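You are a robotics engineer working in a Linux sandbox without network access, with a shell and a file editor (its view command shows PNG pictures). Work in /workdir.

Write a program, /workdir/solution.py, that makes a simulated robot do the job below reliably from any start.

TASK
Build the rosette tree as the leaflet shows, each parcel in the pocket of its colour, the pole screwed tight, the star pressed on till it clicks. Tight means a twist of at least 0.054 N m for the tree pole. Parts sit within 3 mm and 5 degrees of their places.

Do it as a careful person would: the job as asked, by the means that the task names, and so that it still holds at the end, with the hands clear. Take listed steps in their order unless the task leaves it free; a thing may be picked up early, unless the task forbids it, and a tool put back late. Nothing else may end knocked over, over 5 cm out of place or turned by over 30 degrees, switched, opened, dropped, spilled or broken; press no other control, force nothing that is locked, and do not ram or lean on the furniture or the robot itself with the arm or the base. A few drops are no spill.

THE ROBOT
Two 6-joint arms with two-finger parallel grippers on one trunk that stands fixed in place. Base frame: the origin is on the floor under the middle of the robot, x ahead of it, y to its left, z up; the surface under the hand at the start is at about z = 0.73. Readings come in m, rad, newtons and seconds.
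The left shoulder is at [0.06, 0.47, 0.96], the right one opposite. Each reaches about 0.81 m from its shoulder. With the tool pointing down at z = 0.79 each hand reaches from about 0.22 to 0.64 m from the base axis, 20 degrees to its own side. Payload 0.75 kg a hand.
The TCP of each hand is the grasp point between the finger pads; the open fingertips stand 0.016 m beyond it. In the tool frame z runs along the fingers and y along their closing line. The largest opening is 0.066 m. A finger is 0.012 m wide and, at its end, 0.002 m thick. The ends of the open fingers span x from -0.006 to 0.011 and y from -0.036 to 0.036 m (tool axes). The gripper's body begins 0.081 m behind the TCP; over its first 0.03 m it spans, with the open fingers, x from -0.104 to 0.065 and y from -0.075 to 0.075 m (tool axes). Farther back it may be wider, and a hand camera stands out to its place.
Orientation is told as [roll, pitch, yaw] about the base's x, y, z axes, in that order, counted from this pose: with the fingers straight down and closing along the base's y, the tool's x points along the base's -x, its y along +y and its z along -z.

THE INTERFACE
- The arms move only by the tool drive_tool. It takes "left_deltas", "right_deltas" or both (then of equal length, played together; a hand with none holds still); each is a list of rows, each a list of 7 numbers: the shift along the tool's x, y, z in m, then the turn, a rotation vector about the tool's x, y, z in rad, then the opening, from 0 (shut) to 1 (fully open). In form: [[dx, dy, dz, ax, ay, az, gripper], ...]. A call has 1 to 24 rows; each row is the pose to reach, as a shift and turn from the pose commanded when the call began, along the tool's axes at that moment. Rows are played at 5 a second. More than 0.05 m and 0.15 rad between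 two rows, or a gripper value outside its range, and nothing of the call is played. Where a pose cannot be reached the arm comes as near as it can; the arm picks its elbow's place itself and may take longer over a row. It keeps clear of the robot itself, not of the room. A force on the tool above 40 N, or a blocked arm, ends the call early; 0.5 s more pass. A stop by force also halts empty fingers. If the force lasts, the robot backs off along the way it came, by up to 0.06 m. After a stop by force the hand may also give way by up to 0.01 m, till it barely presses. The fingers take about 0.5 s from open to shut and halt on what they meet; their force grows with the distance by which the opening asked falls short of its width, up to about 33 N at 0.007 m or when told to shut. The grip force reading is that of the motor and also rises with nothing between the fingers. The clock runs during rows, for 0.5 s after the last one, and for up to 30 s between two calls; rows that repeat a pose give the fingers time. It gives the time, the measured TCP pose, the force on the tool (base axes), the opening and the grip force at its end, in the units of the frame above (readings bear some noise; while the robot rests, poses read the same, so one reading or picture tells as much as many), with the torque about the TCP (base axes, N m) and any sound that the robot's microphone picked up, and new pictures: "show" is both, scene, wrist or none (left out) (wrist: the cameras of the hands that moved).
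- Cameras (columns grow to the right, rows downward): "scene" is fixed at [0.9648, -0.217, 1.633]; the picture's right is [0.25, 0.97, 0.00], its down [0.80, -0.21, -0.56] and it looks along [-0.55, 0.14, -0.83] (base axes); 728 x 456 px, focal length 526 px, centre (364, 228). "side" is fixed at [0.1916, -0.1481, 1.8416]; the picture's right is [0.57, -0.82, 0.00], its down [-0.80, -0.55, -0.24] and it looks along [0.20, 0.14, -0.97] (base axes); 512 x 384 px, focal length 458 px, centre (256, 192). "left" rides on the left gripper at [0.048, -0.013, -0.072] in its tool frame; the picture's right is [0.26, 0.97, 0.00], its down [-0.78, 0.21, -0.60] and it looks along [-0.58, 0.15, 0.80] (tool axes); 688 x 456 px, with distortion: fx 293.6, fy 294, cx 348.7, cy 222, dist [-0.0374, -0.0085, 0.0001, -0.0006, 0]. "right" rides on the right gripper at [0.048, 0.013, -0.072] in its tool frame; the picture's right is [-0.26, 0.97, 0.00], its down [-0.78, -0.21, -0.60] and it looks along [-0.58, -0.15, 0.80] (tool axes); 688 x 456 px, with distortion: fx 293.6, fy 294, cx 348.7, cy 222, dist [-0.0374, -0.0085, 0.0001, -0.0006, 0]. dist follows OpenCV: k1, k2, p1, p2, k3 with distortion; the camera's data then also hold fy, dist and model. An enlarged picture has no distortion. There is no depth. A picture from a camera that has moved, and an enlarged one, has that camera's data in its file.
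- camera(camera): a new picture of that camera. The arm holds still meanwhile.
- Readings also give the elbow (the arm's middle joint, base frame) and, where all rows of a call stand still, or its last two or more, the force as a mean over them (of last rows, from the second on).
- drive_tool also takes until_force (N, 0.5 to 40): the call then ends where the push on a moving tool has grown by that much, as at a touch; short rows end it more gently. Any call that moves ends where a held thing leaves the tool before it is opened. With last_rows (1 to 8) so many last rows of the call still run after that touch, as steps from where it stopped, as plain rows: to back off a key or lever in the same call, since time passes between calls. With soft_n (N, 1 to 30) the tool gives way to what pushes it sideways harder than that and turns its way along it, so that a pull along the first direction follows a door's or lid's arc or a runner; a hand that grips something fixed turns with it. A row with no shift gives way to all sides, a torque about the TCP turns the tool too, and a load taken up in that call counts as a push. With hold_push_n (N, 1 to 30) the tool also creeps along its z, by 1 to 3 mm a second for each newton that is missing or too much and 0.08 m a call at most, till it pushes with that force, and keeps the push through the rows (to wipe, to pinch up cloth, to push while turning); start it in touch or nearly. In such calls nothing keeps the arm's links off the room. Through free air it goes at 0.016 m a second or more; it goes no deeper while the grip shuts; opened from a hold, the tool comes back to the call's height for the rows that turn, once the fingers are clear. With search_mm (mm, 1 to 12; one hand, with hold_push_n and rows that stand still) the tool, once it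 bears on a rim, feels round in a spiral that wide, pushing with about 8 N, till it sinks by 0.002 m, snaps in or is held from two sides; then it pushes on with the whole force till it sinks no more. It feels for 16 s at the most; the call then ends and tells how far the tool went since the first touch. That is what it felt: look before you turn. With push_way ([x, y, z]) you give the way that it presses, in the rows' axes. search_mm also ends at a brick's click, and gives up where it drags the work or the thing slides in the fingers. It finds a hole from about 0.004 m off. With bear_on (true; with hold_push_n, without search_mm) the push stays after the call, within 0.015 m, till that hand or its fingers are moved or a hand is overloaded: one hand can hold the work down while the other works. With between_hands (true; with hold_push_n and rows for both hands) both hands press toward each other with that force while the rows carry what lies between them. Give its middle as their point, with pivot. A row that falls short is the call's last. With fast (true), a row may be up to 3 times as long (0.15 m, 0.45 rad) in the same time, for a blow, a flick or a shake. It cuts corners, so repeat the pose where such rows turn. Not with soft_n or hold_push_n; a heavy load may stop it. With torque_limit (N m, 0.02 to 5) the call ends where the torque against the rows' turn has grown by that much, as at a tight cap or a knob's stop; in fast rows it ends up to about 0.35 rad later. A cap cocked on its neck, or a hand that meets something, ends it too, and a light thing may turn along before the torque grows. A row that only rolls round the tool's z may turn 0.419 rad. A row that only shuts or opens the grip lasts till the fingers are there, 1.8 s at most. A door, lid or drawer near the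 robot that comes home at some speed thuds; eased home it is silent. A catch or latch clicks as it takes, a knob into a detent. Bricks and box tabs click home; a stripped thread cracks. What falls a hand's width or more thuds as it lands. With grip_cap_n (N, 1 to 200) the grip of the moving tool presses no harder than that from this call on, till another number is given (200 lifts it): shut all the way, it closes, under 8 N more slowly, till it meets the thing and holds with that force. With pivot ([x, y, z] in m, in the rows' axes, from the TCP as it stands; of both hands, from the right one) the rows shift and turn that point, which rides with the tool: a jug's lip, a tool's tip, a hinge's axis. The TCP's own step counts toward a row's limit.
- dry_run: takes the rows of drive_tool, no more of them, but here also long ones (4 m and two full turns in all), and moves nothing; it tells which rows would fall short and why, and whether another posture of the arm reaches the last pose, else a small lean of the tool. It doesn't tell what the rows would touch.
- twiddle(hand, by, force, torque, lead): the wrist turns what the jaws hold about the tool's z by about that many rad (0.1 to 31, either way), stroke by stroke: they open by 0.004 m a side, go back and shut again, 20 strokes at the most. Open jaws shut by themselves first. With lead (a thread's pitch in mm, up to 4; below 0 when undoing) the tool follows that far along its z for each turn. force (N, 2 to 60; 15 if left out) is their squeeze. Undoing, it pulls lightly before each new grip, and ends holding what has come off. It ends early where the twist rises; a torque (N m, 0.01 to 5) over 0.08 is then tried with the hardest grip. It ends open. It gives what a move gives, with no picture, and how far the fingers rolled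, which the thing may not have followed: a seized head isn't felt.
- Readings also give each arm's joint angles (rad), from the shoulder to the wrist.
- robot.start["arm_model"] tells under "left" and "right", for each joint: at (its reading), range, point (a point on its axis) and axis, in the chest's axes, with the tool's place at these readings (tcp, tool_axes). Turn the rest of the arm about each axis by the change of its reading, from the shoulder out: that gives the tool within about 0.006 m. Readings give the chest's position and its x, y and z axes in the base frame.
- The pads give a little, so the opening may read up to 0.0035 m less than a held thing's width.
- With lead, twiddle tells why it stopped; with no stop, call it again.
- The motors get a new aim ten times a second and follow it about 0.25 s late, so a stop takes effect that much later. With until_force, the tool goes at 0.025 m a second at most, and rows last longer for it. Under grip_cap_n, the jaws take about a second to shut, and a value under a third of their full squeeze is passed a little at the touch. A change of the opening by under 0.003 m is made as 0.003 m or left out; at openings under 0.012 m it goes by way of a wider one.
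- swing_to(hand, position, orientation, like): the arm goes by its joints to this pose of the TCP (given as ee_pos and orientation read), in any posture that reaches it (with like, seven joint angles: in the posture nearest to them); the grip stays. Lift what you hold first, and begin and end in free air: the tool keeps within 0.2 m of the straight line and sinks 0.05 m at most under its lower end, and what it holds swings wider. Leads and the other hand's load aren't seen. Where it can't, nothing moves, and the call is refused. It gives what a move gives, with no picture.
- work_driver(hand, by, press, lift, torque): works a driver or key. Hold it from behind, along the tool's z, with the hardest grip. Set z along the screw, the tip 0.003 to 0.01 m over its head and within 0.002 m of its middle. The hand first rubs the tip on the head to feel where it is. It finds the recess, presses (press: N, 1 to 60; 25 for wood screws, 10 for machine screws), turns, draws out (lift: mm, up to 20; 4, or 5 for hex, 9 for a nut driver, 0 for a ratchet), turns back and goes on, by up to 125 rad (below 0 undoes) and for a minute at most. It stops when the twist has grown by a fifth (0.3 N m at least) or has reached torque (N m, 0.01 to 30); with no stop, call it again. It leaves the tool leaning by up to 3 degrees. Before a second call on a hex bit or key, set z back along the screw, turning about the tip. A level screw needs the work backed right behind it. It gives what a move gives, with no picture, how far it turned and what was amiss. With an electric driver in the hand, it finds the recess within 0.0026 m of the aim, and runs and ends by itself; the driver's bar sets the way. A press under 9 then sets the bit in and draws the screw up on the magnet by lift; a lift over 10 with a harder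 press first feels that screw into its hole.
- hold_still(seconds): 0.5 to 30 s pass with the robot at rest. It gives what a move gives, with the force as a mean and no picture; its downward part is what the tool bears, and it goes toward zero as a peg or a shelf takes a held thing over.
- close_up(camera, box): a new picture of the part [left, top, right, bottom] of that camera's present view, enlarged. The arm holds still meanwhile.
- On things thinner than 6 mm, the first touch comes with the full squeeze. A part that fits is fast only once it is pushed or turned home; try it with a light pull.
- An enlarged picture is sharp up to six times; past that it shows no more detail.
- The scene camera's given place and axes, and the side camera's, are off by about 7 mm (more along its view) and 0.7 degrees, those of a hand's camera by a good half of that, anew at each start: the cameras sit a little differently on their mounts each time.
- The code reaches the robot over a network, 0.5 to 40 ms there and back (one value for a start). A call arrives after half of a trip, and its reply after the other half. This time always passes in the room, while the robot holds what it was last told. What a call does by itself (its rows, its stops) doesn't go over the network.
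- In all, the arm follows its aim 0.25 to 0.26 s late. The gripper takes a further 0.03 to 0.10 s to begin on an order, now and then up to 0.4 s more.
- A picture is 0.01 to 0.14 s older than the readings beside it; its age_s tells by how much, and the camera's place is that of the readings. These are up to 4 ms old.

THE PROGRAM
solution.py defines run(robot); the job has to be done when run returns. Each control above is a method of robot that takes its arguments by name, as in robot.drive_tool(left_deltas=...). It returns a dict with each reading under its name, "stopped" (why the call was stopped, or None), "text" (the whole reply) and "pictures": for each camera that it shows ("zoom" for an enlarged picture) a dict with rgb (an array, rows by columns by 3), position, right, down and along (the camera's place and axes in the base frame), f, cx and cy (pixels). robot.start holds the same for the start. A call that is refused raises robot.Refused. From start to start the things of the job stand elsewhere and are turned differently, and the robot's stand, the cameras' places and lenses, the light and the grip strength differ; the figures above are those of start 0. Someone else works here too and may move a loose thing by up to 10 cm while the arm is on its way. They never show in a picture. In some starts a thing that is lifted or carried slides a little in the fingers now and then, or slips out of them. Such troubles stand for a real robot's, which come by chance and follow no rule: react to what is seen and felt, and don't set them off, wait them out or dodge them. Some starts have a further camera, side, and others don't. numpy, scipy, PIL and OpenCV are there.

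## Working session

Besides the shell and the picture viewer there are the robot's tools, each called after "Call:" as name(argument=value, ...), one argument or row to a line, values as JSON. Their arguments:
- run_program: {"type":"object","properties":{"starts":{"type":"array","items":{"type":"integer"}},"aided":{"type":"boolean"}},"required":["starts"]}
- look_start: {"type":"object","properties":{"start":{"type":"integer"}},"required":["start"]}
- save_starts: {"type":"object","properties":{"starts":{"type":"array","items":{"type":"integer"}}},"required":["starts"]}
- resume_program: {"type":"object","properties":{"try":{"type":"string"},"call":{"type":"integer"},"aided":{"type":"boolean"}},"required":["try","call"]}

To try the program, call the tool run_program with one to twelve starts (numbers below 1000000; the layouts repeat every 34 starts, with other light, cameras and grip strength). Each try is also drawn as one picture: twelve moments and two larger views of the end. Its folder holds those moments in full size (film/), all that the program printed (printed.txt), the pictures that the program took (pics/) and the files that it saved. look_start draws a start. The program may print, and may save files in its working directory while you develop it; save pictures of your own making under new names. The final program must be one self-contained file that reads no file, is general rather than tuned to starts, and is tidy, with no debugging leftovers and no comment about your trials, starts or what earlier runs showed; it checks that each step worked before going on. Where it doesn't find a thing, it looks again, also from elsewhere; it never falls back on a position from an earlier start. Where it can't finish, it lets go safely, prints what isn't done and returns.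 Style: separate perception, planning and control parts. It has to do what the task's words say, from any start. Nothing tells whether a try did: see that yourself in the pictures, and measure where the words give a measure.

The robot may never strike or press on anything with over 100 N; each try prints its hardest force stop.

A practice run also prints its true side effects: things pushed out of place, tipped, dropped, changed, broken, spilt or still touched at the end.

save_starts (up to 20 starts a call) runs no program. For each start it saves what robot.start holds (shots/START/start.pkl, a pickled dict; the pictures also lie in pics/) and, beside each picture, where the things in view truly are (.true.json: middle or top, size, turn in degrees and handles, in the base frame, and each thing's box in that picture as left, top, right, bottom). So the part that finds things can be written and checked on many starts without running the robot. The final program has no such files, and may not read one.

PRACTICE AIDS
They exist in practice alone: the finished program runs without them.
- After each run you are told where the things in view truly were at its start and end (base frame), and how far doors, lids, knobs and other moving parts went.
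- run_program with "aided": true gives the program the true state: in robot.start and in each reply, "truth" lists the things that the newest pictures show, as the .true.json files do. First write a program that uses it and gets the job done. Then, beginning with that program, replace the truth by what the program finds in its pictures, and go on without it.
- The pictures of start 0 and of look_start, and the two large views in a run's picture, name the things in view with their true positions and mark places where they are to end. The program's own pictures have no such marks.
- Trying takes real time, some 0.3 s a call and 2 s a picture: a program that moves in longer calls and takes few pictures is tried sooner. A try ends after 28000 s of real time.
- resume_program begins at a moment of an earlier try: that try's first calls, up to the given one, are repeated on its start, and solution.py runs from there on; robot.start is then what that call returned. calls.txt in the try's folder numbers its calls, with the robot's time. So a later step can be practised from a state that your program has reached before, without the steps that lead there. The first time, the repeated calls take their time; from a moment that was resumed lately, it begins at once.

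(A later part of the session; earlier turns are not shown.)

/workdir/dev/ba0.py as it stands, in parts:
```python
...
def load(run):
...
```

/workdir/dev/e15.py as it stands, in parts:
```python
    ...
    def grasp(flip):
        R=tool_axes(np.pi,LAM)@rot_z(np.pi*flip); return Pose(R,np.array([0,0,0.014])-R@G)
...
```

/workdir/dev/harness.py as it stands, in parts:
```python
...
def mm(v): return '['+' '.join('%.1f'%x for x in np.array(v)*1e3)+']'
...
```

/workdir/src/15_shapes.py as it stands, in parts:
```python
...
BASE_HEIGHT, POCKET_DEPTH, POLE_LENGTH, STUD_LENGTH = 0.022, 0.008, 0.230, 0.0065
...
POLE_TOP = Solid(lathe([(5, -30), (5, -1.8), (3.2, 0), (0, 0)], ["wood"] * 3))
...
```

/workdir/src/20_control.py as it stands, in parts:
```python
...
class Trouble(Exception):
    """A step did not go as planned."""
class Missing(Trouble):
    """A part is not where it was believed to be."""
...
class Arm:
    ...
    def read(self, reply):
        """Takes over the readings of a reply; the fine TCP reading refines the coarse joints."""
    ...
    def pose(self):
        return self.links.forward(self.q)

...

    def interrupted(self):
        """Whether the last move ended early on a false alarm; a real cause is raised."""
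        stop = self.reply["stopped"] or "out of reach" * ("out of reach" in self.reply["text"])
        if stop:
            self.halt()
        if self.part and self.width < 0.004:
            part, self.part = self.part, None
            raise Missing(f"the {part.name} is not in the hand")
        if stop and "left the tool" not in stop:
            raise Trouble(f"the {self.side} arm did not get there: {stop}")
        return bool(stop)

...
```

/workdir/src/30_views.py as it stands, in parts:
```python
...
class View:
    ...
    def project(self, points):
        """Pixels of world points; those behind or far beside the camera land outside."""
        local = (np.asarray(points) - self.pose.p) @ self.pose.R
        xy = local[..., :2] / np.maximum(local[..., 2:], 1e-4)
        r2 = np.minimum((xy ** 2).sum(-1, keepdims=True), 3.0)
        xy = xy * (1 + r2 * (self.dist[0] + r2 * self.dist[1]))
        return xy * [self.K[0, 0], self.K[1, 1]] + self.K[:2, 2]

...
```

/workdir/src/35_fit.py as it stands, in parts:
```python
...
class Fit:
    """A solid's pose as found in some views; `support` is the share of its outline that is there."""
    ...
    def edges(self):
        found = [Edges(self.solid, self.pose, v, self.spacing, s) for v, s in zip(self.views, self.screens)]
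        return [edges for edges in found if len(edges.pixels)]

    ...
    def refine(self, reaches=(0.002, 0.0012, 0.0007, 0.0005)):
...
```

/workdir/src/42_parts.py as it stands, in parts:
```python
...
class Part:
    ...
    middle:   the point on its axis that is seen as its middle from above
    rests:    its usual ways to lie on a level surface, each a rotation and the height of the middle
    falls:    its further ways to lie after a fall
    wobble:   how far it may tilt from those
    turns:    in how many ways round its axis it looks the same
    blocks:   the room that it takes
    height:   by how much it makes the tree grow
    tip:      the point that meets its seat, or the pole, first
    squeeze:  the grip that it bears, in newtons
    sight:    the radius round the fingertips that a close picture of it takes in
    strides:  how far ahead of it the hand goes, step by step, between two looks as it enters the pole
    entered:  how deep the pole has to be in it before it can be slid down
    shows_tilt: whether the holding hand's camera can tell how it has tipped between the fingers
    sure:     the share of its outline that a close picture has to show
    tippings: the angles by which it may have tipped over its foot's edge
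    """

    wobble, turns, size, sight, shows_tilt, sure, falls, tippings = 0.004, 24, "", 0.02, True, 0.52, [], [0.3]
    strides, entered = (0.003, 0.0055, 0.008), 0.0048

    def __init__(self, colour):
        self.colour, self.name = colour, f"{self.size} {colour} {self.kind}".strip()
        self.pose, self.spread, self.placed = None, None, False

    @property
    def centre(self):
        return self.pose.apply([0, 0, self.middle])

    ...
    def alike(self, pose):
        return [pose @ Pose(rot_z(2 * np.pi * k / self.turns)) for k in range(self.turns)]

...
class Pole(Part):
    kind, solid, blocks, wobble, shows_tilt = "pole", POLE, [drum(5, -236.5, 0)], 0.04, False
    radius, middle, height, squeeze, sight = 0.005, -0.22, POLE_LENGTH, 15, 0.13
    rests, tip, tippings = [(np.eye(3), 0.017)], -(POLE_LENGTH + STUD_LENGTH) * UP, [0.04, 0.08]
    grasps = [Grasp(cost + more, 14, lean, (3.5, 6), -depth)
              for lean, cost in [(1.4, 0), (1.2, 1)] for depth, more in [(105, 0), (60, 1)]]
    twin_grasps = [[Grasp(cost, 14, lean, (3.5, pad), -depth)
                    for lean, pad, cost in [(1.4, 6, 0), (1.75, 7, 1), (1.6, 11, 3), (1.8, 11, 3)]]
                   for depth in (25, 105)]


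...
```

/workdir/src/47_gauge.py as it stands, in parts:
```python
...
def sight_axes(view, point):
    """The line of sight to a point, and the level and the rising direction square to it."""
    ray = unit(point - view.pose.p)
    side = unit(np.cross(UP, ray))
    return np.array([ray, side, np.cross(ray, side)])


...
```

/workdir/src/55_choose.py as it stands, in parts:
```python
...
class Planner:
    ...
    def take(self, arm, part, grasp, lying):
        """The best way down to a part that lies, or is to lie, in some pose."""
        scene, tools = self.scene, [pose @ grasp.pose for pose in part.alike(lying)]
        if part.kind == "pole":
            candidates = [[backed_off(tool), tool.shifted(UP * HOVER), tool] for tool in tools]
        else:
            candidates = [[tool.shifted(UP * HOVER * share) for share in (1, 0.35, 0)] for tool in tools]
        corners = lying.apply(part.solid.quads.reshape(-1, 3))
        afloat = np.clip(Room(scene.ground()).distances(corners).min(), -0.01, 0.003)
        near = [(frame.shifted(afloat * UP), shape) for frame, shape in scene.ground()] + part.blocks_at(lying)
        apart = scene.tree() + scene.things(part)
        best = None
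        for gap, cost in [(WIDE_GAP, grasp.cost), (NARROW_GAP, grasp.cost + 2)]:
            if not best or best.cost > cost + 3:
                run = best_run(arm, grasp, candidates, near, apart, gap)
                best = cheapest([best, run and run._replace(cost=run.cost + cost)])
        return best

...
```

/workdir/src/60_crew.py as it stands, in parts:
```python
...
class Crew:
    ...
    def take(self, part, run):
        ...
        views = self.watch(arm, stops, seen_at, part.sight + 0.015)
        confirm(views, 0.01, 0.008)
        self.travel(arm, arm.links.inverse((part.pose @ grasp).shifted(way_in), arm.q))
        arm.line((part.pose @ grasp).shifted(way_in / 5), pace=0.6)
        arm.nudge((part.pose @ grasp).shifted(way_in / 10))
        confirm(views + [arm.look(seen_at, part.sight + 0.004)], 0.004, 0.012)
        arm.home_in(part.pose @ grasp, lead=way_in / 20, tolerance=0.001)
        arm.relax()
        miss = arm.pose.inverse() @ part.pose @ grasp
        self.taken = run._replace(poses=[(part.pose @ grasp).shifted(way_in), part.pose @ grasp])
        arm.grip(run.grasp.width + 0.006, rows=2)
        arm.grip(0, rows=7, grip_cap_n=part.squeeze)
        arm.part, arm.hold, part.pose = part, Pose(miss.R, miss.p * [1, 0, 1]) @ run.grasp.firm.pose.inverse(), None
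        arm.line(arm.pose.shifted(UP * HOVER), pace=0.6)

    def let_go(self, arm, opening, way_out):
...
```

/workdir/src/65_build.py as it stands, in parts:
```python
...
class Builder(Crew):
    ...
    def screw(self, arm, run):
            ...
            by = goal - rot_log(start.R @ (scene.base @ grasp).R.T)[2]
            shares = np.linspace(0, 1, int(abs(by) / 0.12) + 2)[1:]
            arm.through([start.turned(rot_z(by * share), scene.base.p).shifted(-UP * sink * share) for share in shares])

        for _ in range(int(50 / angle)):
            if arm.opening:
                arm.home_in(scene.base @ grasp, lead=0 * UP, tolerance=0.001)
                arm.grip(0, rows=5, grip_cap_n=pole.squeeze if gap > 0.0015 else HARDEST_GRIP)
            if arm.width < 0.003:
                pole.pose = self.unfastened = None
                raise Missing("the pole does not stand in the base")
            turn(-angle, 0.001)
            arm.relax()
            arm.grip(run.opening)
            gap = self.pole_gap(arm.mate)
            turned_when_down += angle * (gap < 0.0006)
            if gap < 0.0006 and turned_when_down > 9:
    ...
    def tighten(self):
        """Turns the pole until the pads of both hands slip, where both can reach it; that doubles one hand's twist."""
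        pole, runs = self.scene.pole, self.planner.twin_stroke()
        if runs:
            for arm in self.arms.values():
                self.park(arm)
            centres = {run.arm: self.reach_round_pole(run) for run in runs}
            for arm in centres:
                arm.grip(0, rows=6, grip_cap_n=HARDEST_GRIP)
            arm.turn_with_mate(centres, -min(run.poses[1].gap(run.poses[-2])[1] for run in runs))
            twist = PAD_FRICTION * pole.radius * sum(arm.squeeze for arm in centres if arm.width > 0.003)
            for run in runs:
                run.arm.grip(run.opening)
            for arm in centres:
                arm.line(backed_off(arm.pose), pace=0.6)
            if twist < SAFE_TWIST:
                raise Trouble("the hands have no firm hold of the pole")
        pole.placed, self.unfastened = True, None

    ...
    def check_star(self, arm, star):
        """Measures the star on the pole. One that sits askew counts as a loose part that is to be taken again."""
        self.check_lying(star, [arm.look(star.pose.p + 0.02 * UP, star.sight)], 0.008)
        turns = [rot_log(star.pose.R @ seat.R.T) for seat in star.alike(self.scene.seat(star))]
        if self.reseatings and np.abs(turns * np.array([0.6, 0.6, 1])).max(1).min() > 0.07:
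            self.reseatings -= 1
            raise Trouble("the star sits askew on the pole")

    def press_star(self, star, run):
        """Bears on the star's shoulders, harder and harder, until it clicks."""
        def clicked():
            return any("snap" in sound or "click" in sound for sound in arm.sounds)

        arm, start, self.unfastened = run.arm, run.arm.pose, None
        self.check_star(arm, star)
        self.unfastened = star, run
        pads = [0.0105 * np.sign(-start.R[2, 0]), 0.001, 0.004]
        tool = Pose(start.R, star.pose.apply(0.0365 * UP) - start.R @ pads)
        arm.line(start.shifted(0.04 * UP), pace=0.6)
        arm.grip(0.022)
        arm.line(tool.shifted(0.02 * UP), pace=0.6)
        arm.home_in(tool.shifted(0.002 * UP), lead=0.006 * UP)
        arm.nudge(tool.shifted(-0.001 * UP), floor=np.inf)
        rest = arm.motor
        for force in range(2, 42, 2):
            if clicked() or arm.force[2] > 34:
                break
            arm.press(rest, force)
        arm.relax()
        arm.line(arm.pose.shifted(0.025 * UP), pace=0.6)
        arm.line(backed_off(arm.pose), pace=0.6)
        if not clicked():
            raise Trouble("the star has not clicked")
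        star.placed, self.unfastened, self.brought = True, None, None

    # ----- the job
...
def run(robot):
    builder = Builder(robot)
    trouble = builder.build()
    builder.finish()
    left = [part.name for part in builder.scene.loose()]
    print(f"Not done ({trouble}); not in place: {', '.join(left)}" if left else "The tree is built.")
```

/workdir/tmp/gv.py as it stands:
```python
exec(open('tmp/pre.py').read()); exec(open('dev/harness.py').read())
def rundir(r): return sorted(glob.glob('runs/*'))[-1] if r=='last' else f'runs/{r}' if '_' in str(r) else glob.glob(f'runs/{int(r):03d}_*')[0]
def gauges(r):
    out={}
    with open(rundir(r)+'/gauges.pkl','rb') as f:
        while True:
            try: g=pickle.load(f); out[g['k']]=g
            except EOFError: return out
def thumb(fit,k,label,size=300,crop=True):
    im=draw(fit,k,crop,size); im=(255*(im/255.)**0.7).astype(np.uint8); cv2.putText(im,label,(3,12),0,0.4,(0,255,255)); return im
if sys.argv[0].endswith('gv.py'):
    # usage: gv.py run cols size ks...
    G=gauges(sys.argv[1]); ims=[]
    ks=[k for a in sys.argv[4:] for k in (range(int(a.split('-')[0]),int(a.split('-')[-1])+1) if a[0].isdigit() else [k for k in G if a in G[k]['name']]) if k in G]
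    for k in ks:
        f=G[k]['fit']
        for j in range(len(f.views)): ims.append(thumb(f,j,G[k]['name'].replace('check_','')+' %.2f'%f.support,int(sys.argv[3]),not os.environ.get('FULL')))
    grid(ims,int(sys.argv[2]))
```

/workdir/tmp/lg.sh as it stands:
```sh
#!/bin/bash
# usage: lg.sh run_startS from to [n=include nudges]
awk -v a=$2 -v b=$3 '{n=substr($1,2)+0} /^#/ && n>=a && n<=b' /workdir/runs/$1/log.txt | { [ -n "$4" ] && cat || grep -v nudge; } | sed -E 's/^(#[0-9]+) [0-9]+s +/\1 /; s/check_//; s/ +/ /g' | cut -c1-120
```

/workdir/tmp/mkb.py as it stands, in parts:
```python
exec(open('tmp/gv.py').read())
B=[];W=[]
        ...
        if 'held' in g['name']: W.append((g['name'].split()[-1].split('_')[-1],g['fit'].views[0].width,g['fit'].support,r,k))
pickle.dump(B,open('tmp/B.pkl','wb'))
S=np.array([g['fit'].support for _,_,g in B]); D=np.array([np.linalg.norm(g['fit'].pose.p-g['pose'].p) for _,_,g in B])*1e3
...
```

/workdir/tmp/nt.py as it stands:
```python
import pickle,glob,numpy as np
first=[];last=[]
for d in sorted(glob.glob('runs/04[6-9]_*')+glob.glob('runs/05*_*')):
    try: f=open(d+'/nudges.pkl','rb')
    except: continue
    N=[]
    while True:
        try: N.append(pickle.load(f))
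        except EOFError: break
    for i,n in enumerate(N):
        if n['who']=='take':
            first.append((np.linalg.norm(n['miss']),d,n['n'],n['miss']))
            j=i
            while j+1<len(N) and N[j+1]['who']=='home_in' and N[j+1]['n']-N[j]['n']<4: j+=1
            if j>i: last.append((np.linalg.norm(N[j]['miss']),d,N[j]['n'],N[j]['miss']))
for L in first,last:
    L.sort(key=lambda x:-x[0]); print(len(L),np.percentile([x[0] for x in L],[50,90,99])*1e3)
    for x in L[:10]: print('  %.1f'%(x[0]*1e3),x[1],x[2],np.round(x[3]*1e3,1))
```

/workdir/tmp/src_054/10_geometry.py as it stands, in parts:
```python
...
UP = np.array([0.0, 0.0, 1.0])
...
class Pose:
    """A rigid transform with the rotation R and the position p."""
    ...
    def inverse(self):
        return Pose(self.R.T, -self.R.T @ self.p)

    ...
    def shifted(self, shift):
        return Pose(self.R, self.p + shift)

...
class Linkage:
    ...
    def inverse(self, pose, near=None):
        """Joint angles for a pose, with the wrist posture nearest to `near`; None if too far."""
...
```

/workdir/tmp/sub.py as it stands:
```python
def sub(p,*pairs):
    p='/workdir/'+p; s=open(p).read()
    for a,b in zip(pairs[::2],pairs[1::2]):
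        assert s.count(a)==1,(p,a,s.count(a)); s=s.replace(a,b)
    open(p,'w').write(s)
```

```bash
cd /workdir && cat > tmp/e.py <<'E'
exec(open('tmp/sub.py').read())
sub('src/20_control.py',
'''        if self.part and self.width < 0.004:
            part, self.part = self.part, None
            raise Missing(f"the {part.name} is not in the hand")
        if stop and "left the tool" not in stop:
''','''        self.check_load()
        if stop and "left the tool" not in stop:
''',
'''    def interrupted(self):
''','''    def check_load(self):
        if self.part and self.width < self.part.slimmest:
            part, self.part = self.part, None
            raise Missing(f"the {part.name} is not in the hand")

    def interrupted(self):
''')
sub('src/42_parts.py',
'''    squeeze:  the grip that it bears, in newtons
''','''    squeeze:  the grip that it bears, in newtons
    slimmest: the least opening of fingers that hold it
''',
'''    strides, entered = (0.003, 0.0055, 0.008), 0.0048
''','''    strides, entered, slimmest = (0.003, 0.0055, 0.008), 0.0048, 0.013
''',
'''    rests, tip, tippings = [(np.eye(3), 0.017)], -(POLE_LENGTH + STUD_LENGTH) * UP, [0.04, 0.08]
''','''    rests, tip, tippings, slimmest = [(np.eye(3), 0.017)], -(POLE_LENGTH + STUD_LENGTH) * UP, [0.04, 0.08], 0.004
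''')
sub('src/55_choose.py',
'''        """The best way down to a part that lies, or is to lie, in some pose."""
        scene, tools = self.scene, [pose @ grasp.pose for pose in part.alike(lying)]
        if part.kind == "pole":
''','''        """The best way to a part that lies, or is to lie, in some pose: from above, or from behind if it towers."""
        scene, tools = self.scene, [pose @ grasp.pose for pose in part.alike(lying)]
        if part.kind in ("pole", "star") and lying.R[2, 2] > 0.7:
''')
sub('src/60_crew.py',
'''        miss = arm.pose.inverse() @ part.pose @ grasp
''','''        miss = arm.pose.inverse() @ part.pose @ grasp
        if np.linalg.norm(miss.p) > 0.007:
            raise Trouble(f"the fingers do not get round the {part.name}")
''',
'''part, Pose(miss.R, miss.p * [1, 0, 1]) @ run.grasp.firm.pose.inverse(), None
''','''part, Pose(miss.R, miss.p * [1, 0, 1]) @ run.grasp.firm.pose.inverse(), None
        arm.check_load()
''')
sub('src/65_build.py',
'''        self.check_star(arm, star)
        self.unfastened = star, run
''','''        if not clicked():
            self.check_star(arm, star)
        self.unfastened = star, run
''',
"np.abs(turns * np.array([0.6, 0.6, 1])).max(1).min() > 0.07","np.abs(turns * np.array([0.6, 0.6, 1])).max(1).min() > 0.065",
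"if arm.width < 0.003:","if arm.width < pole.slimmest:",
"if arm.width > 0.003)","if arm.width > pole.slimmest)")
E
python3 tmp/e.py; grep -h "grip 0.00" runs/05[45]*/log.txt | awk '{print $4}' | sort | uniq -c | head -8; python3 tmp/gm.py 5 300 055_start85:221f,230f,232f,234f,236f,222f 048_start12:220f 048_start6:64f 054_start4:180f 055_start77:208f
```

```text
      1 0.0055
      1 0.0057
     15 0.0059
      4 0.006
     13 0.0061
     15 0.0062
      5 0.0063
     17 0.0064
579 [1.61220287 2.93941839 5.06958288]
  24.7 runs/055_start71 1578 [-0.  -1.8 24.6]
  21.6 runs/055_start71 1536 [-0.2 -1.8 21.5]
  21.4 runs/055_start71 1607 [ 1.4  0.9 21.3]
  20.9 runs/055_start71 1559 [-0.7 -0.9 20.8]
  20.7 runs/055_start71 1501 [ 0.5  0.9 20.7]
  6.0 runs/048_start52 1515 [-5.9 -0.3  1. ]
  4.8 runs/048_start12 224 [2.4 3.3 2.5]
  4.7 runs/047_start5 1578 [-2.8  0.4 -3.7]
  4.7 runs/048_start11 941 [-4.2  2.1  0. ]
  4.6 runs/049_start14 716 [-3.  -2.7 -2.3]
574 [0.75745601 1.2569275  2.89713916]
  27.1 runs/055_start71 1510 [ 0.   0.8 27.1]
  26.2 runs/055_start71 1566 [ 0.8 -1.  26.2]
  22.9 runs/055_start71 1611 [ 4.3  0.5 22.5]
  3.2 runs/055_start70 1518 [1.5 0.5 2.8]
  3.1 runs/054_start6 1112 [1.2 1.4 2.5]
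  2.9 runs/049_start1 1457 [1.8 0.2 2.3]
  2.9 runs/055_start70 868 [ 1.2 -0.6  2.5]
  2.8 runs/049_start12 1270 [2.  1.4 1.5]
  2.7 runs/055_start76 1761 [1.3 0.9 2.2]
  2.7 runs/055_start71 1453 [1.2 1.7 1.7]
```

View /workdir/tmp/a.png

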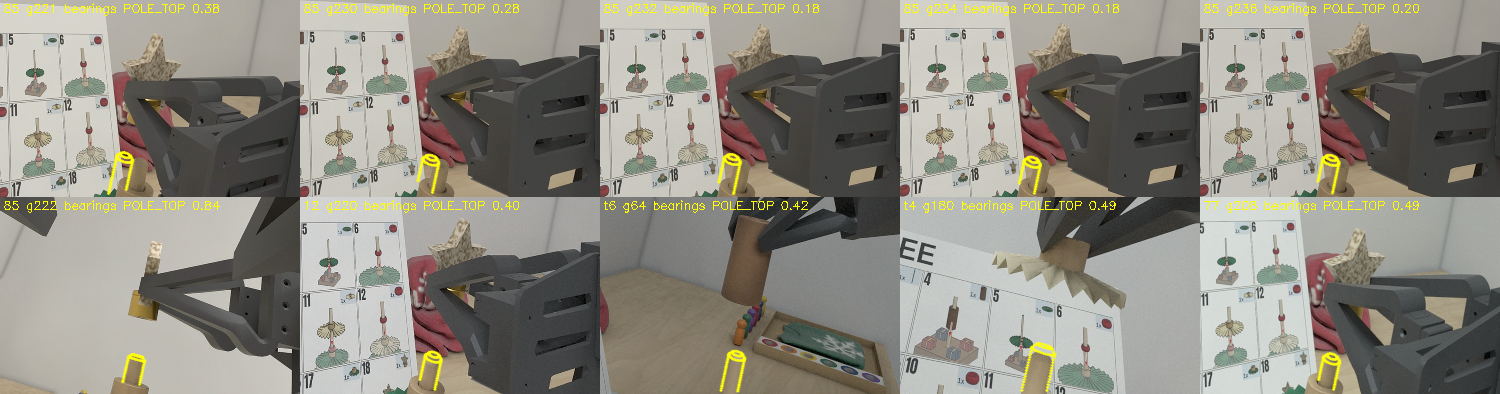

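```bash
cd /workdir && cat > tmp/b1.py <<'E'
exec(open('tmp/gv.py').read())
B=pickle.load(open('tmp/B.pkl','rb'))
ims=[]
for r,k,g in B:
    if (r,k) in [('055_start85',x) for x in (221,230,232,236)]+[('048_start12',220),('048_start6',64)]:
        f=g['fit']; v=f.views[0]; c=v.project(g['pose'].p-0.008*UP).astype(int)
        im=np.pad(v.rgb,((200,200),(200,200),(0,0)))[c[1]+200-60:c[1]+200+70,c[0]+200-65:c[0]+200+65].copy()
        im=cv2.resize(im,None,fx=2,fy=2,interpolation=cv2.INTER_CUBIC)[...,::-1]
        im=np.clip(im*1.4,0,255).astype(np.uint8); im2=im.copy()
        for e in f.edges():
            for p in e.pixels: cv2.circle(im2,tuple(((p-c+[65,60])*2).astype(int)),1,(0,255,255),-1)
        ims.append(np.vstack([im,im2])); print(r,k,mm(f.pose.p-g['pose'].p),f.support,v.rgb.shape)
cv2.imwrite('tmp/a.png',np.hstack(ims))
E
python3 tmp/b1.py
```

```text
579 [1.61220287 2.93941839 5.06958288]
  24.7 runs/055_start71 1578 [-0.  -1.8 24.6]
  21.6 runs/055_start71 1536 [-0.2 -1.8 21.5]
  21.4 runs/055_start71 1607 [ 1.4  0.9 21.3]
  20.9 runs/055_start71 1559 [-0.7 -0.9 20.8]
  20.7 runs/055_start71 1501 [ 0.5  0.9 20.7]
  6.0 runs/048_start52 1515 [-5.9 -0.3  1. ]
  4.8 runs/048_start12 224 [2.4 3.3 2.5]
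  4.7 runs/047_start5 1578 [-2.8  0.4 -3.7]
  4.7 runs/048_start11 941 [-4.2  2.1  0. ]
  4.6 runs/049_start14 716 [-3.  -2.7 -2.3]
574 [0.75745601 1.2569275  2.89713916]
  27.1 runs/055_start71 1510 [ 0.   0.8 27.1]
  26.2 runs/055_start71 1566 [ 0.8 -1.  26.2]
  22.9 runs/055_start71 1611 [ 4.3  0.5 22.5]
  3.2 runs/055_start70 1518 [1.5 0.5 2.8]
  3.1 runs/054_start6 1112 [1.2 1.4 2.5]
  2.9 runs/049_start1 1457 [1.8 0.2 2.3]
  2.9 runs/055_start70 868 [ 1.2 -0.6  2.5]
  2.8 runs/049_start12 1270 [2.  1.4 1.5]
  2.7 runs/055_start76 1761 [1.3 0.9 2.2]
  2.7 runs/055_start71 1453 [1.2 1.7 1.7]
048_start12 220 [1.2 0.4 0.8] 0.3953261295426385 (452, 688, 3)
048_start6 64 [-1.9 -1.5 0.1] 0.4201787409691967 (452, 688, 3)
055_start85 221 [7.9 0.5 -0.9] 0.3798399627052472 (452, 688, 3)
055_start85 230 [3.4 0.2 0.3] 0.2821791795623538 (452, 688, 3)
055_start85 232 [3.2 -0.1 0.8] 0.18248784989111994 (452, 688, 3)
055_start85 236 [2.8 0.8 0.2] 0.19831130588507684 (452, 688, 3)
```

View /workdir/tmp/a.png

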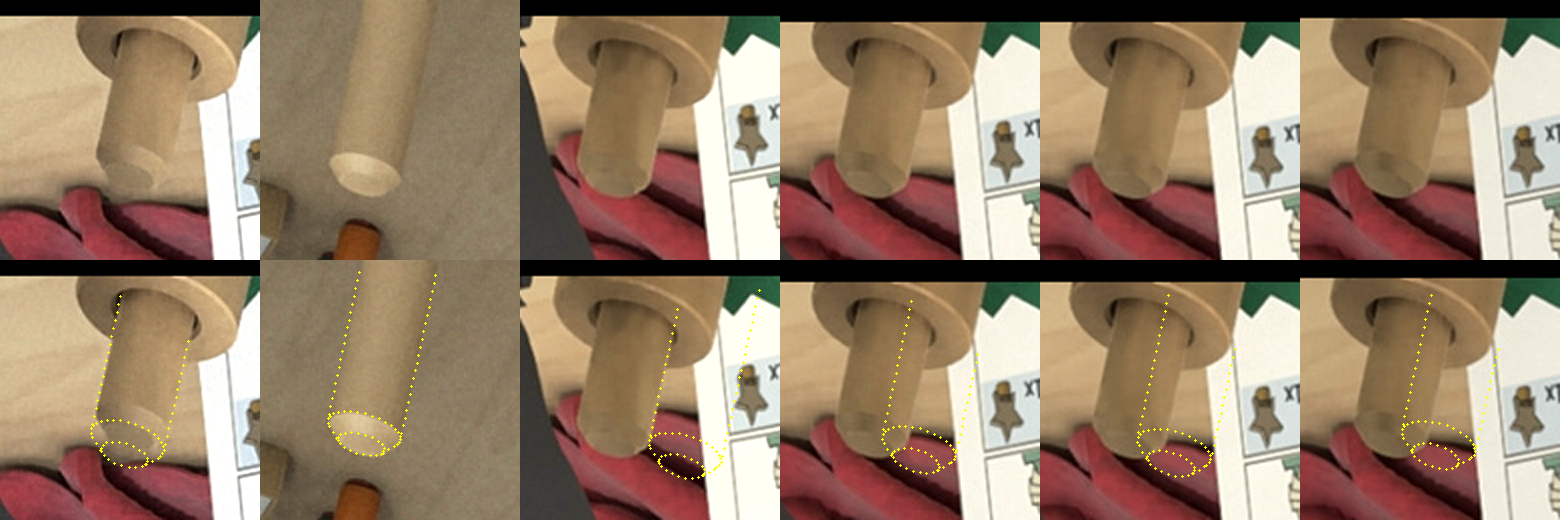

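```bash
cd /workdir && cat tmp/pre.py; rm tmp/e.py; cat > tmp/b2.py <<'E'
exec(open('tmp/gv.py').read())
B=pickle.load(open('tmp/B.pkl','rb'))
sel=[b for b in B if b[2]['fit'].support<0.55]
print(len(sel))
for r,k,g in sel:
    f=g['fit']; v=f.views[0]; spread,reach,screens=g['a']; pose=g['pose']
    ray,side,rise=sight_axes(v,pose.p); t=time.time()
    fits=[]
    for a,b in itertools.product(np.arange(-8,9,2),np.arange(-4,5,2)):
        fits.append(Fit(POLE_TOP,[v],pose.shifted((a*side+b*rise)/1000),spread,screens=screens).refine())
    fits.sort(key=lambda f:-f.support); out=[]
    for h in fits:
        d=np.array([side,rise])@(h.pose.p-pose.p)
        if all(np.linalg.norm(d-o[0])>0.0008 for o in out): out.append((d,h.support))
    print(r[2:],k,'was %.2f'%f.support,mm(np.array([side,rise])@(f.pose.p-pose.p)),'|',' '.join('%.2f%s'%(s,mm(d)) for d,s in out[:3]),'%.1fs'%(time.time()-t))
E
OMP_NUM_THREADS=1 python3 tmp/b2.py
```

```text
import glob
for f in sorted(glob.glob('/workdir/src/*.py')): exec(open(f).read())
exec(open('/workdir/dev/devtools.py').read())
exec(open('/workdir/dev/plot.py').read())
import json
class FakeRobot:
    def __init__(s,i): s.start=pickle.load(open(f'/workdir/shots/{i}/start.pkl','rb'))
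def ortho(v,origin,ex,ey,xr,yr,s=4000,step=0.01,gain=1.0,grid_on=True):
    xs=np.arange(xr[0],xr[1],1/s); ys=np.arange(yr[0],yr[1],1/s)
    P=np.array(origin)+xs[None,:,None]*np.array(ex)+ys[:,None,None]*np.array(ey)
    px=v.project(P).astype(np.float32)
    im=cv2.remap(v.rgb[...,::-1],px[...,0],px[...,1],cv2.INTER_CUBIC)
    if gain!=1: im=(255*(im/255.)**(1/gain)).astype(np.uint8)
    im=np.ascontiguousarray(im)
    if grid_on:
        ov=im.copy()
        for x in np.arange(np.ceil(xr[0]/step),xr[1]/step):
            c=int(round((x*step-xr[0])*s)); cv2.line(ov,(c,0),(c,im.shape[0]),(0,255,255) if x else (0,0,255),1)
        for y in np.arange(np.ceil(yr[0]/step),yr[1]/step):
            c=int(round((y*step-yr[0])*s)); cv2.line(ov,(0,c),(im.shape[1],c),(0,255,255) if y else (0,0,255),1)
        im=cv2.addWeighted(im,0.65,ov,0.35,0)
        for x in np.arange(np.ceil(xr[0]/step),xr[1]/step): cv2.putText(im,'%g'%round(x*step*1e3,1),(int((x*step-xr[0])*s)-8,10),0,0.35,(255,255,255))
        for y in np.arange(np.ceil(yr[0]/step),yr[1]/step): cv2.putText(im,'%g'%round(y*step*1e3,1),(0,int((y*step-yr[0])*s)+3),0,0.35,(255,255,255))
    return im
def tri(vs,pxs):
    A=np.zeros((3,3)); b=np.zeros(3)
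    for v,p in zip(vs,pxs):
        r=v.rays([p])[0]; M=np.eye(3)-np.outer(r,r); A+=M; b+=M@v.pose.p
    X=np.linalg.solve(A,b); return X,[np.linalg.norm(v.project(X)-p).round(1) for v,p in zip(vs,pxs)]
def circ(v,pxs,z):
    P=v.onto_level(pxs,z)[:,:2]; s=np.linalg.lstsq(np.c_[2*P,np.ones(len(P))],(P**2).sum(1),rcond=None)[0]
    return s[:2],2e3*np.sqrt(s[2]+s[:2]@s[:2])
def draw(fit,k=0,crop=True,size=460,col=(0,255,255),im=None):
    v=fit.views[k]; e=Edges(fit.solid,fit.pose,v,fit.spacing,fit.screens[k]); im=np.ascontiguousarray(v.rgb[...,::-1])
    lo,hi=(np.maximum(e.pixels.min(0)-25,0).astype(int),np.minimum(e.pixels.max(0)+25,v.size).astype(int)) if crop and len(e.pixels) else (np.zeros(2,int),np.array(v.size))
    s=size/max(hi-lo); im=cv2.resize(im[lo[1]:hi[1],lo[0]:hi[0]],None,fx=s,fy=s,interpolation=cv2.INTER_CUBIC)
    for p in (e.pixels-lo+0.5)*s-0.5: cv2.circle(im,tuple((p*16).astype(int).tolist()),12,col,-1,cv2.LINE_AA,4)
    return np.ascontiguousarray(im[::-1,::-1])
def tell(n,f): 
    C=np.sqrt(np.diag(np.linalg.inv(f.information))) if hasattr(f,'information') else np.zeros(6)
    print(n,(f.pose.p*1e3).round(2),'tilt',np.degrees(f.pose.R[:2,2]).round(2),'sup %.2f sc %.2f'%(f.support,f.score),'sd',(C[:3]*1e3).round(2),np.degrees(C[3:]).round(1))
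def big_set(st):
    fn=f'/workdir/tmp/big{st}.pkl'
    if os.path.exists(fn): return load_views(fn)
    run=f'/workdir/runs/004_start{st}'
    L=pickle.load(open(run+'/log.pkl','rb')); fs=[f for f in sorted(glob.glob(run+'/pics/*.png')) if not f.split('/')[-1].startswith('000')]
    arms={s:Arm(FakeRobot(st),s) for s in('left','right')}; views=[]
    for r,f in zip([r for r in L if r['tag']=='pic'],fs):
        v=View(dict(r['pic'],rgb=cv2.imread(f)[...,::-1]),r['cam']); v.motor=arms[v.side].links.from_readings(r['q']); v.width=0.066; views.append(v)
    pts,m=calibrate(arms,views[::2])
    for v in views: v.pose=arms[v.side].true_camera(v); v.tool=arms[v.side].links.forward(v.motor+arms[v.side].offsets)
    save_views(fn,views,pts=pts,cal={s:np.r_[a.offsets,a.lens_error.p,rot_log(a.lens_error.R)] for s,a in arms.items()}); return load_views(fn)
def solve_dims(make,x0,groups,reach=0.0008,sp=0.001,S=[.01,.01,.01,.1,.1,.1],rounds=4,free=None):
    """groups: list of (views, pose). Gauss-Newton on the dimensions with a pose per group."""
    x=np.array(x0,float); poses=[p for _,p in groups]; free=range(len(x)) if free is None else free
    for it in range(rounds):
        solid=make(*x); H=np.eye(len(x))*1.0; g=np.zeros(len(x)); alts=[make(*(x+0.01*np.eye(len(x))[k])) for k in range(len(x))]
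        for gi,(vs,_) in enumerate(groups):
            f=Fit(solid,vs,poses[gi],S,sp).refine((2*reach,reach,reach)); poses[gi]=f.pose; Js=[];ms=[];ws=[]
            for e in f.edges():
                off,st=e.find(reach); v=e.view
                # nearest model edge for each point
                A,B=[v.project(f.pose.apply(solid.edges[:,k])) for k in(0,1)]; d=B-A
                t=np.clip(((e.pixels[:,None]-A)*d).sum(2)/((d*d).sum(1)+1e-9),0,1); dist=np.linalg.norm(A+t[...,None]*d-e.pixels[:,None],axis=2)
                front=solid.facing(f.pose.inverse().apply(v.pose.p))[solid.sides].sum(1); dist[:,~((front==1)|(solid.sharp&(front==2)))]=1e9
                w=dist.argmin(1); t=t[np.arange(len(w)),w][:,None]
                def px(s): return v.project(f.pose.apply(s.edges[w,0]*(1-t)+s.edges[w,1]*t))
                Jx=np.stack([((px(a)-px(solid))*e.normals).sum(1)/0.01*(k in free) for k,a in enumerate(alts)],1)
                Js.append(np.c_[np.einsum("nij,nj->ni",e.by_pose,e.normals),Jx]/e.scale[:,None]); m=off/e.scale; ms.append(m)
                ws.append(st*e.weights/np.hypot(0.0002,1/e.scale)**2/(1+(m/np.maximum(0.4*reach,0.7/e.scale))**2)**2)
            J=np.concatenate(Js);m=np.concatenate(ms);w=np.concatenate(ws); N=J.T@(w[:,None]*J); b=J.T@(w*m); Ci=np.linalg.inv(N[:6,:6]+f.prior)
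            H+=N[6:,6:]-N[6:,:6]@Ci@N[:6,6:]; g+=b[6:]-N[6:,:6]@Ci@b[:6]
        x+=np.linalg.solve(H,g)
    print('dims',x.round(2),'sd',np.sqrt(np.diag(np.linalg.inv(H))).round(2),[(p.p*1e3).round(1) for p in poses]); return x,poses
def truth(i):
    out={}
    for f in glob.glob(f'/workdir/shots/{i}/pics/*.true.json'):
        for t in json.load(open(f))['things']: out[t['name'],tuple(t['centre'])]=t
    return list(out.values())
def survey(st,run='900'):
    d=load_views(f'/workdir/data/{run}_start{st}/cal.pkl'); A={s:Arm(FakeRobot(st),s) for s in('left','right')}
    for s,a in A.items():
        c=d['cal'][s]; a.offsets=c[:6]; a.lens_error=Pose(rot_exp(c[9:]),c[6:9])
    return A,d['views'],d['pts']
def tracks_of(st,views):
    fn=f'/workdir/tmp/trk{st}.pkl'
    if not os.path.exists(fn): pickle.dump(find_tracks(views),open(fn,'wb'))
    return pickle.load(open(fn,'rb'))
def _rays(self, pixels):
    xy = self.normalised(pixels); return unit(np.c_[xy, np.ones(len(xy))]) @ self.pose.R.T
def _onto(self, pixels, height):
    rays = self.rays(pixels); return self.pose.p + rays * ((height - self.pose.p[2]) / rays[:, 2:])
View.rays=_rays; View.onto_level=_onto
579 [1.61220287 2.93941839 5.06958288]
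  24.7 runs/055_start71 1578 [-0.  -1.8 24.6]
  21.6 runs/055_start71 1536 [-0.2 -1.8 21.5]
  21.4 runs/055_start71 1607 [ 1.4  0.9 21.3]
  20.9 runs/055_start71 1559 [-0.7 -0.9 20.8]
  20.7 runs/055_start71 1501 [ 0.5  0.9 20.7]
  6.0 runs/048_start52 1515 [-5.9 -0.3  1. ]
  4.8 runs/048_start12 224 [2.4 3.3 2.5]
  4.7 runs/047_start5 1578 [-2.8  0.4 -3.7]
  4.7 runs/048_start11 941 [-4.2  2.1  0. ]
  4.6 runs/049_start14 716 [-3.  -2.7 -2.3]
574 [0.75745601 1.2569275  2.89713916]
  27.1 runs/055_start71 1510 [ 0.   0.8 27.1]
  26.2 runs/055_start71 1566 [ 0.8 -1.  26.2]
  22.9 runs/055_start71 1611 [ 4.3  0.5 22.5]
  3.2 runs/055_start70 1518 [1.5 0.5 2.8]
  3.1 runs/054_start6 1112 [1.2 1.4 2.5]
  2.9 runs/049_start1 1457 [1.8 0.2 2.3]
  2.9 runs/055_start70 868 [ 1.2 -0.6  2.5]
  2.8 runs/049_start12 1270 [2.  1.4 1.5]
  2.7 runs/055_start76 1761 [1.3 0.9 2.2]
  2.7 runs/055_start71 1453 [1.2 1.7 1.7]
30
8_start10 201 was 0.51 [-2.2 0.1] | 0.51[-2.2 0.1] 0.46[-2.3 2.4] 0.39[-2.3 4.3] 1.8s
8_start12 220 was 0.40 [1.2 0.9] | 0.47[1.2 -1.2] 0.39[1.2 0.9] 0.36[1.2 1.9] 1.8s
8_start6 64 was 0.42 [-2.2 0.5] | 0.43[-2.2 0.5] 0.17[-2.3 -1.9] 0.15[-2.0 4.3] 1.9s
8_start6 220 was 0.50 [-3.2 -0.1] | 0.50[-3.2 -0.1] 0.42[-3.2 2.4] 0.40[-3.2 4.8] 2.1s
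9_start1 160 was 0.50 [-4.3 2.9] | 0.74[-4.3 -1.2] 0.45[-4.3 2.1] 0.43[-4.3 -3.4] 1.9s
4_start4 180 was 0.49 [-2.9 -0.4] | 0.65[-2.9 -3.4] 0.53[-2.9 -2.5] 0.49[-2.9 -0.4] 1.7s
4_start4 200 was 0.54 [-2.6 -0.6] | 0.84[-2.6 -3.6] 0.52[-2.6 -1.7] 0.50[-2.6 0.2] 1.7s
4_start4 207 was 0.51 [-3.0 -0.0] | 0.71[-3.0 -3.3] 0.50[-3.0 -2.1] 0.48[-3.0 -0.0] 1.7s
5_start76 120 was 0.49 [11.1 9.4] | 0.24[0.6 4.8] 0.22[0.7 2.9] 0.16[0.3 -4.1] 1.8s
5_start76 123 was 0.48 [10.0 5.4] | 0.50[9.9 5.3] 0.33[9.7 1.9] 0.31[9.7 -0.1] 1.8s
5_start76 124 was 0.39 [11.0 6.6] | 0.23[0.8 4.4] 0.19[0.4 -4.1] 0.17[0.6 -0.0] 1.8s
5_start76 131 was 0.54 [2.8 1.1] | 0.51[2.8 1.1] 0.41[-7.6 -4.0] 0.41[2.7 -1.5] 1.8s
5_start76 132 was 0.45 [-12.6 2.6] | 0.14[-2.0 -0.1] 0.14[-1.9 -3.5] 0.13[-2.1 2.5] 1.7s
5_start76 142 was 0.37 [1.1 0.1] | 0.44[1.1 -2.0] 0.38[-9.0 -3.8] 0.37[1.1 0.1] 1.9s
5_start76 143 was 0.42 [2.5 0.9] | 0.45[2.5 0.9] 0.42[-6.5 -2.1] 0.41[-6.5 -0.1] 1.9s
5_start76 147 was 0.36 [0.6 -0.4] | 0.37[0.6 -0.4] 0.36[1.8 -0.4] 0.32[1.7 2.7] 1.9s
5_start76 148 was 0.27 [2.8 0.2] | 0.41[1.8 5.4] 0.39[2.8 5.5] 0.36[-7.3 4.6] 1.7s
5_start76 150 was 0.35 [1.9 -0.5] | 0.38[-9.3 -1.9] 0.33[1.9 -0.5] 0.32[0.7 -0.4] 1.8s
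5_start76 151 was 0.30 [3.1 0.0] | 0.42[2.1 4.2] 0.38[-6.9 4.6] 0.35[-6.9 1.7] 1.7s
5_start76 153 was 0.41 [2.1 -0.6] | 0.39[0.9 -0.6] 0.38[2.1 -0.6] 0.34[-9.1 0.3] 1.8s
5_start76 154 was 0.28 [2.9 0.4] | 0.44[2.0 4.9] 0.40[3.0 4.9] 0.36[-7.1 4.7] 1.9s
5_start76 160 was 0.41 [11.7 -0.2] | 0.26[-7.9 -3.9] 0.23[1.4 -3.7] 0.23[-6.0 1.8] 1.9s
5_start76 161 was 0.53 [-2.0 -0.7] | 0.58[-1.8 -1.2] 0.38[-1.9 -4.1] 0.36[-2.6 -0.2] 1.9s
5_start77 208 was 0.49 [1.6 0.2] | 0.50[1.6 0.2] 0.50[1.6 2.7] 0.38[1.5 4.5] 1.9s
5_start83 210 was 0.53 [1.2 0.6] | 0.63[1.3 -1.7] 0.52[1.2 0.6] 0.47[1.2 2.2] 2.0s
5_start85 221 was 0.38 [6.3 1.0] | 0.62[-3.7 0.9] 0.58[-3.7 5.4] 0.48[-3.7 2.3] 2.0s
5_start85 230 was 0.28 [2.8 1.1] | 0.67[-4.0 0.9] 0.40[5.8 1.9] 0.39[-4.0 4.4] 1.9s
5_start85 232 was 0.18 [2.4 1.5] | 0.61[-4.0 0.9] 0.42[5.9 2.5] 0.37[-4.0 4.6] 1.9s
5_start85 234 was 0.18 [2.0 0.1] | 0.63[-3.9 0.9] 0.42[-3.9 3.3] 0.39[-3.9 2.0] 1.9s
5_start85 236 was 0.20 [2.7 0.6] | 0.65[-3.9 0.9] 0.38[-4.0 4.6] 0.35[-3.9 -1.4] 1.9s
```

```bash
cd /workdir && rm tmp/nt.py; cat > tmp/b2.py <<'E'
exec(open('tmp/gv.py').read())
B=pickle.load(open('tmp/B.pkl','rb'))
sel=[b for b in B if 0.55<=b[2]['fit'].support<0.8][int(sys.argv[1])::2]
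print(len(sel))
for r,k,g in sel:
    f=g['fit']; v=f.views[0]; spread,reach,screens=g['a']; pose=g['pose']
    ray,side,rise=sight_axes(v,pose.p); t=time.time()
    fits=[Fit(POLE_TOP,[v],pose.shifted((a*side+b*rise)/1000),spread,screens=screens).refine() for a,b in itertools.product(np.arange(-7.5,9,2.5),np.arange(-4,5,2))]
    fits.sort(key=lambda f:-f.support); out=[]
    for h in fits:
        d=np.array([side,rise])@(h.pose.p-pose.p)
        if all(np.linalg.norm(d-o[0])>0.0008 for o in out): out.append((d,h.support))
    was=np.array([side,rise])@(f.pose.p-pose.p)
    if np.linalg.norm(was-out[0][0])>0.0007: print(r[2:],k,'was %.2f'%f.support,mm(was),'|',' '.join('%.2f%s'%(s,mm(d)) for d,s in out[:3]),'%.1fs'%(time.time()-t))
E
(OMP_NUM_THREADS=1 python3 tmp/b2.py 0 > tmp/o1.txt & OMP_NUM_THREADS=1 python3 tmp/b2.py 1 > tmp/o2.txt; wait); cat tmp/o1.txt tmp/o2.txt
```

```text
139
4_start7 124 was 0.67 [-0.9 0.3] | 0.75[-0.9 -1.8] 0.71[-0.9 0.3] 0.70[-0.9 1.6] 1.6s
5_start76 119 was 0.55 [10.0 5.0] | 0.15[0.0 0.5] 0.15[-0.0 -4.0] 0.14[-0.0 -2.0] 1.6s
5_start83 179 was 0.69 [-0.5 1.8] | 0.69[-0.5 -1.0] 0.67[-0.5 1.8] 0.61[-0.5 -0.1] 1.6s
5_start87 86 was 0.59 [0.3 -0.7] | 0.62[0.4 4.0] 0.62[0.3 -0.7] 0.60[0.3 2.1] 1.6s
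138
9_start14 144 was 0.66 [-0.5 -0.4] | 0.68[-0.5 2.6] 0.64[-0.5 0.3] 0.58[-0.4 4.0] 1.5s
4_start7 103 was 0.67 [-0.6 1.9] | 0.67[-0.6 -2.6] 0.67[-0.6 1.9] 0.61[-0.6 -0.2] 1.6s
5_start83 171 was 0.65 [-0.8 -0.1] | 0.70[-0.8 -0.8] 0.64[-0.8 -0.0] 0.59[-0.8 3.8] 1.7s
```

```bash
cd /workdir && for d in runs/04[0-9]_* runs/05*_*; do [ -f $d/log.txt ] && grep -H -m3 "TROUBLE.*not in the hand" $d/log.txt | sed -E 's/runs\///; s/\/log.txt//; s/ [0-9]+s TROUBLE the//; s/ is not in the hand//' | tr '\n' ';'; done; echo; tmp/lg.sh 055_start73 250 560 | head -50
```

```text
042_start5:#112 red bead;042_start7:#1372 little cream rosette;043_start4:#1292 small green rosette;048_start1:#155 red parcel;054_start6:#626 giant green rosette;054_start6:#1585 gold star;055_start71:#1515 gold star;055_start73:#301 red parcel;055_start76:#938 huge cream rosette;055_start76:#1729 tiny green rosette;055_start84:#1387 tiny green rosette;
#252 g24 lying blue_parcel n2 sup 0.80 d [0.0 0.2 -0.2] [0.1 -0.0 -0.1]
#259 grip 0.0252 7.9
#260 DELIVER blue parcel 5
#265 g25 held blue_parcel n1 sup 0.91 d [1.4 -0.2 -0.2] [-0.2 0.1 -0.3]
#268 g26 held blue_parcel n1 sup 0.90 d [0.3 -0.4 -0.2] [0.1 0.0 -0.1]
#268 g27 base BASE n1 sup 0.89 d [0.0 -0.1 -0.3] [0.1 0.0 0.1]
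#277 g28 held blue_parcel n1 sup 0.81 d [0.1 0.0 0.0] [0.1 -0.3 0.2]
#282 g29 lying blue_parcel n1 sup 0.89 d [-0.9 -0.1 0.8] [-0.1 0.2 0.2]
#282 ERRAND red parcel right lean 0.35 cost 9.8 at [569.1 -59.1 748.6] spot [294.5 73.5 761.9]
#286 g30 lying red_parcel n1 sup 0.99 d [-0.2 1.0 1.1] [0.2 0.2 -0.1]
#291 g31 lying red_parcel n2 sup 0.99 d [0.0 -0.0 0.1] [0.0 0.0 -0.0]
#298 grip 0.0253 7.9
#301 TROUBLE the red parcel is not in the hand
#301 RECOVER
#401 SURVEY missing: []
#401 ERRAND red parcel right lean 0.35 cost 8.7 at [561.3 -68.3 749.2] spot [294.5 73.5 761.9]
#407 g32 lying red_parcel n1 sup 0.31 d [-7.0 -2.1 9.7] [-2.5 -4.3 -2.2]
#407 TROUBLE the red parcel is not where it was seen
#407 RECOVER
#508 SURVEY missing: ['red parcel']
#508 TROUBLE there is no way to bring the red parcel
#508 RECOVER
```

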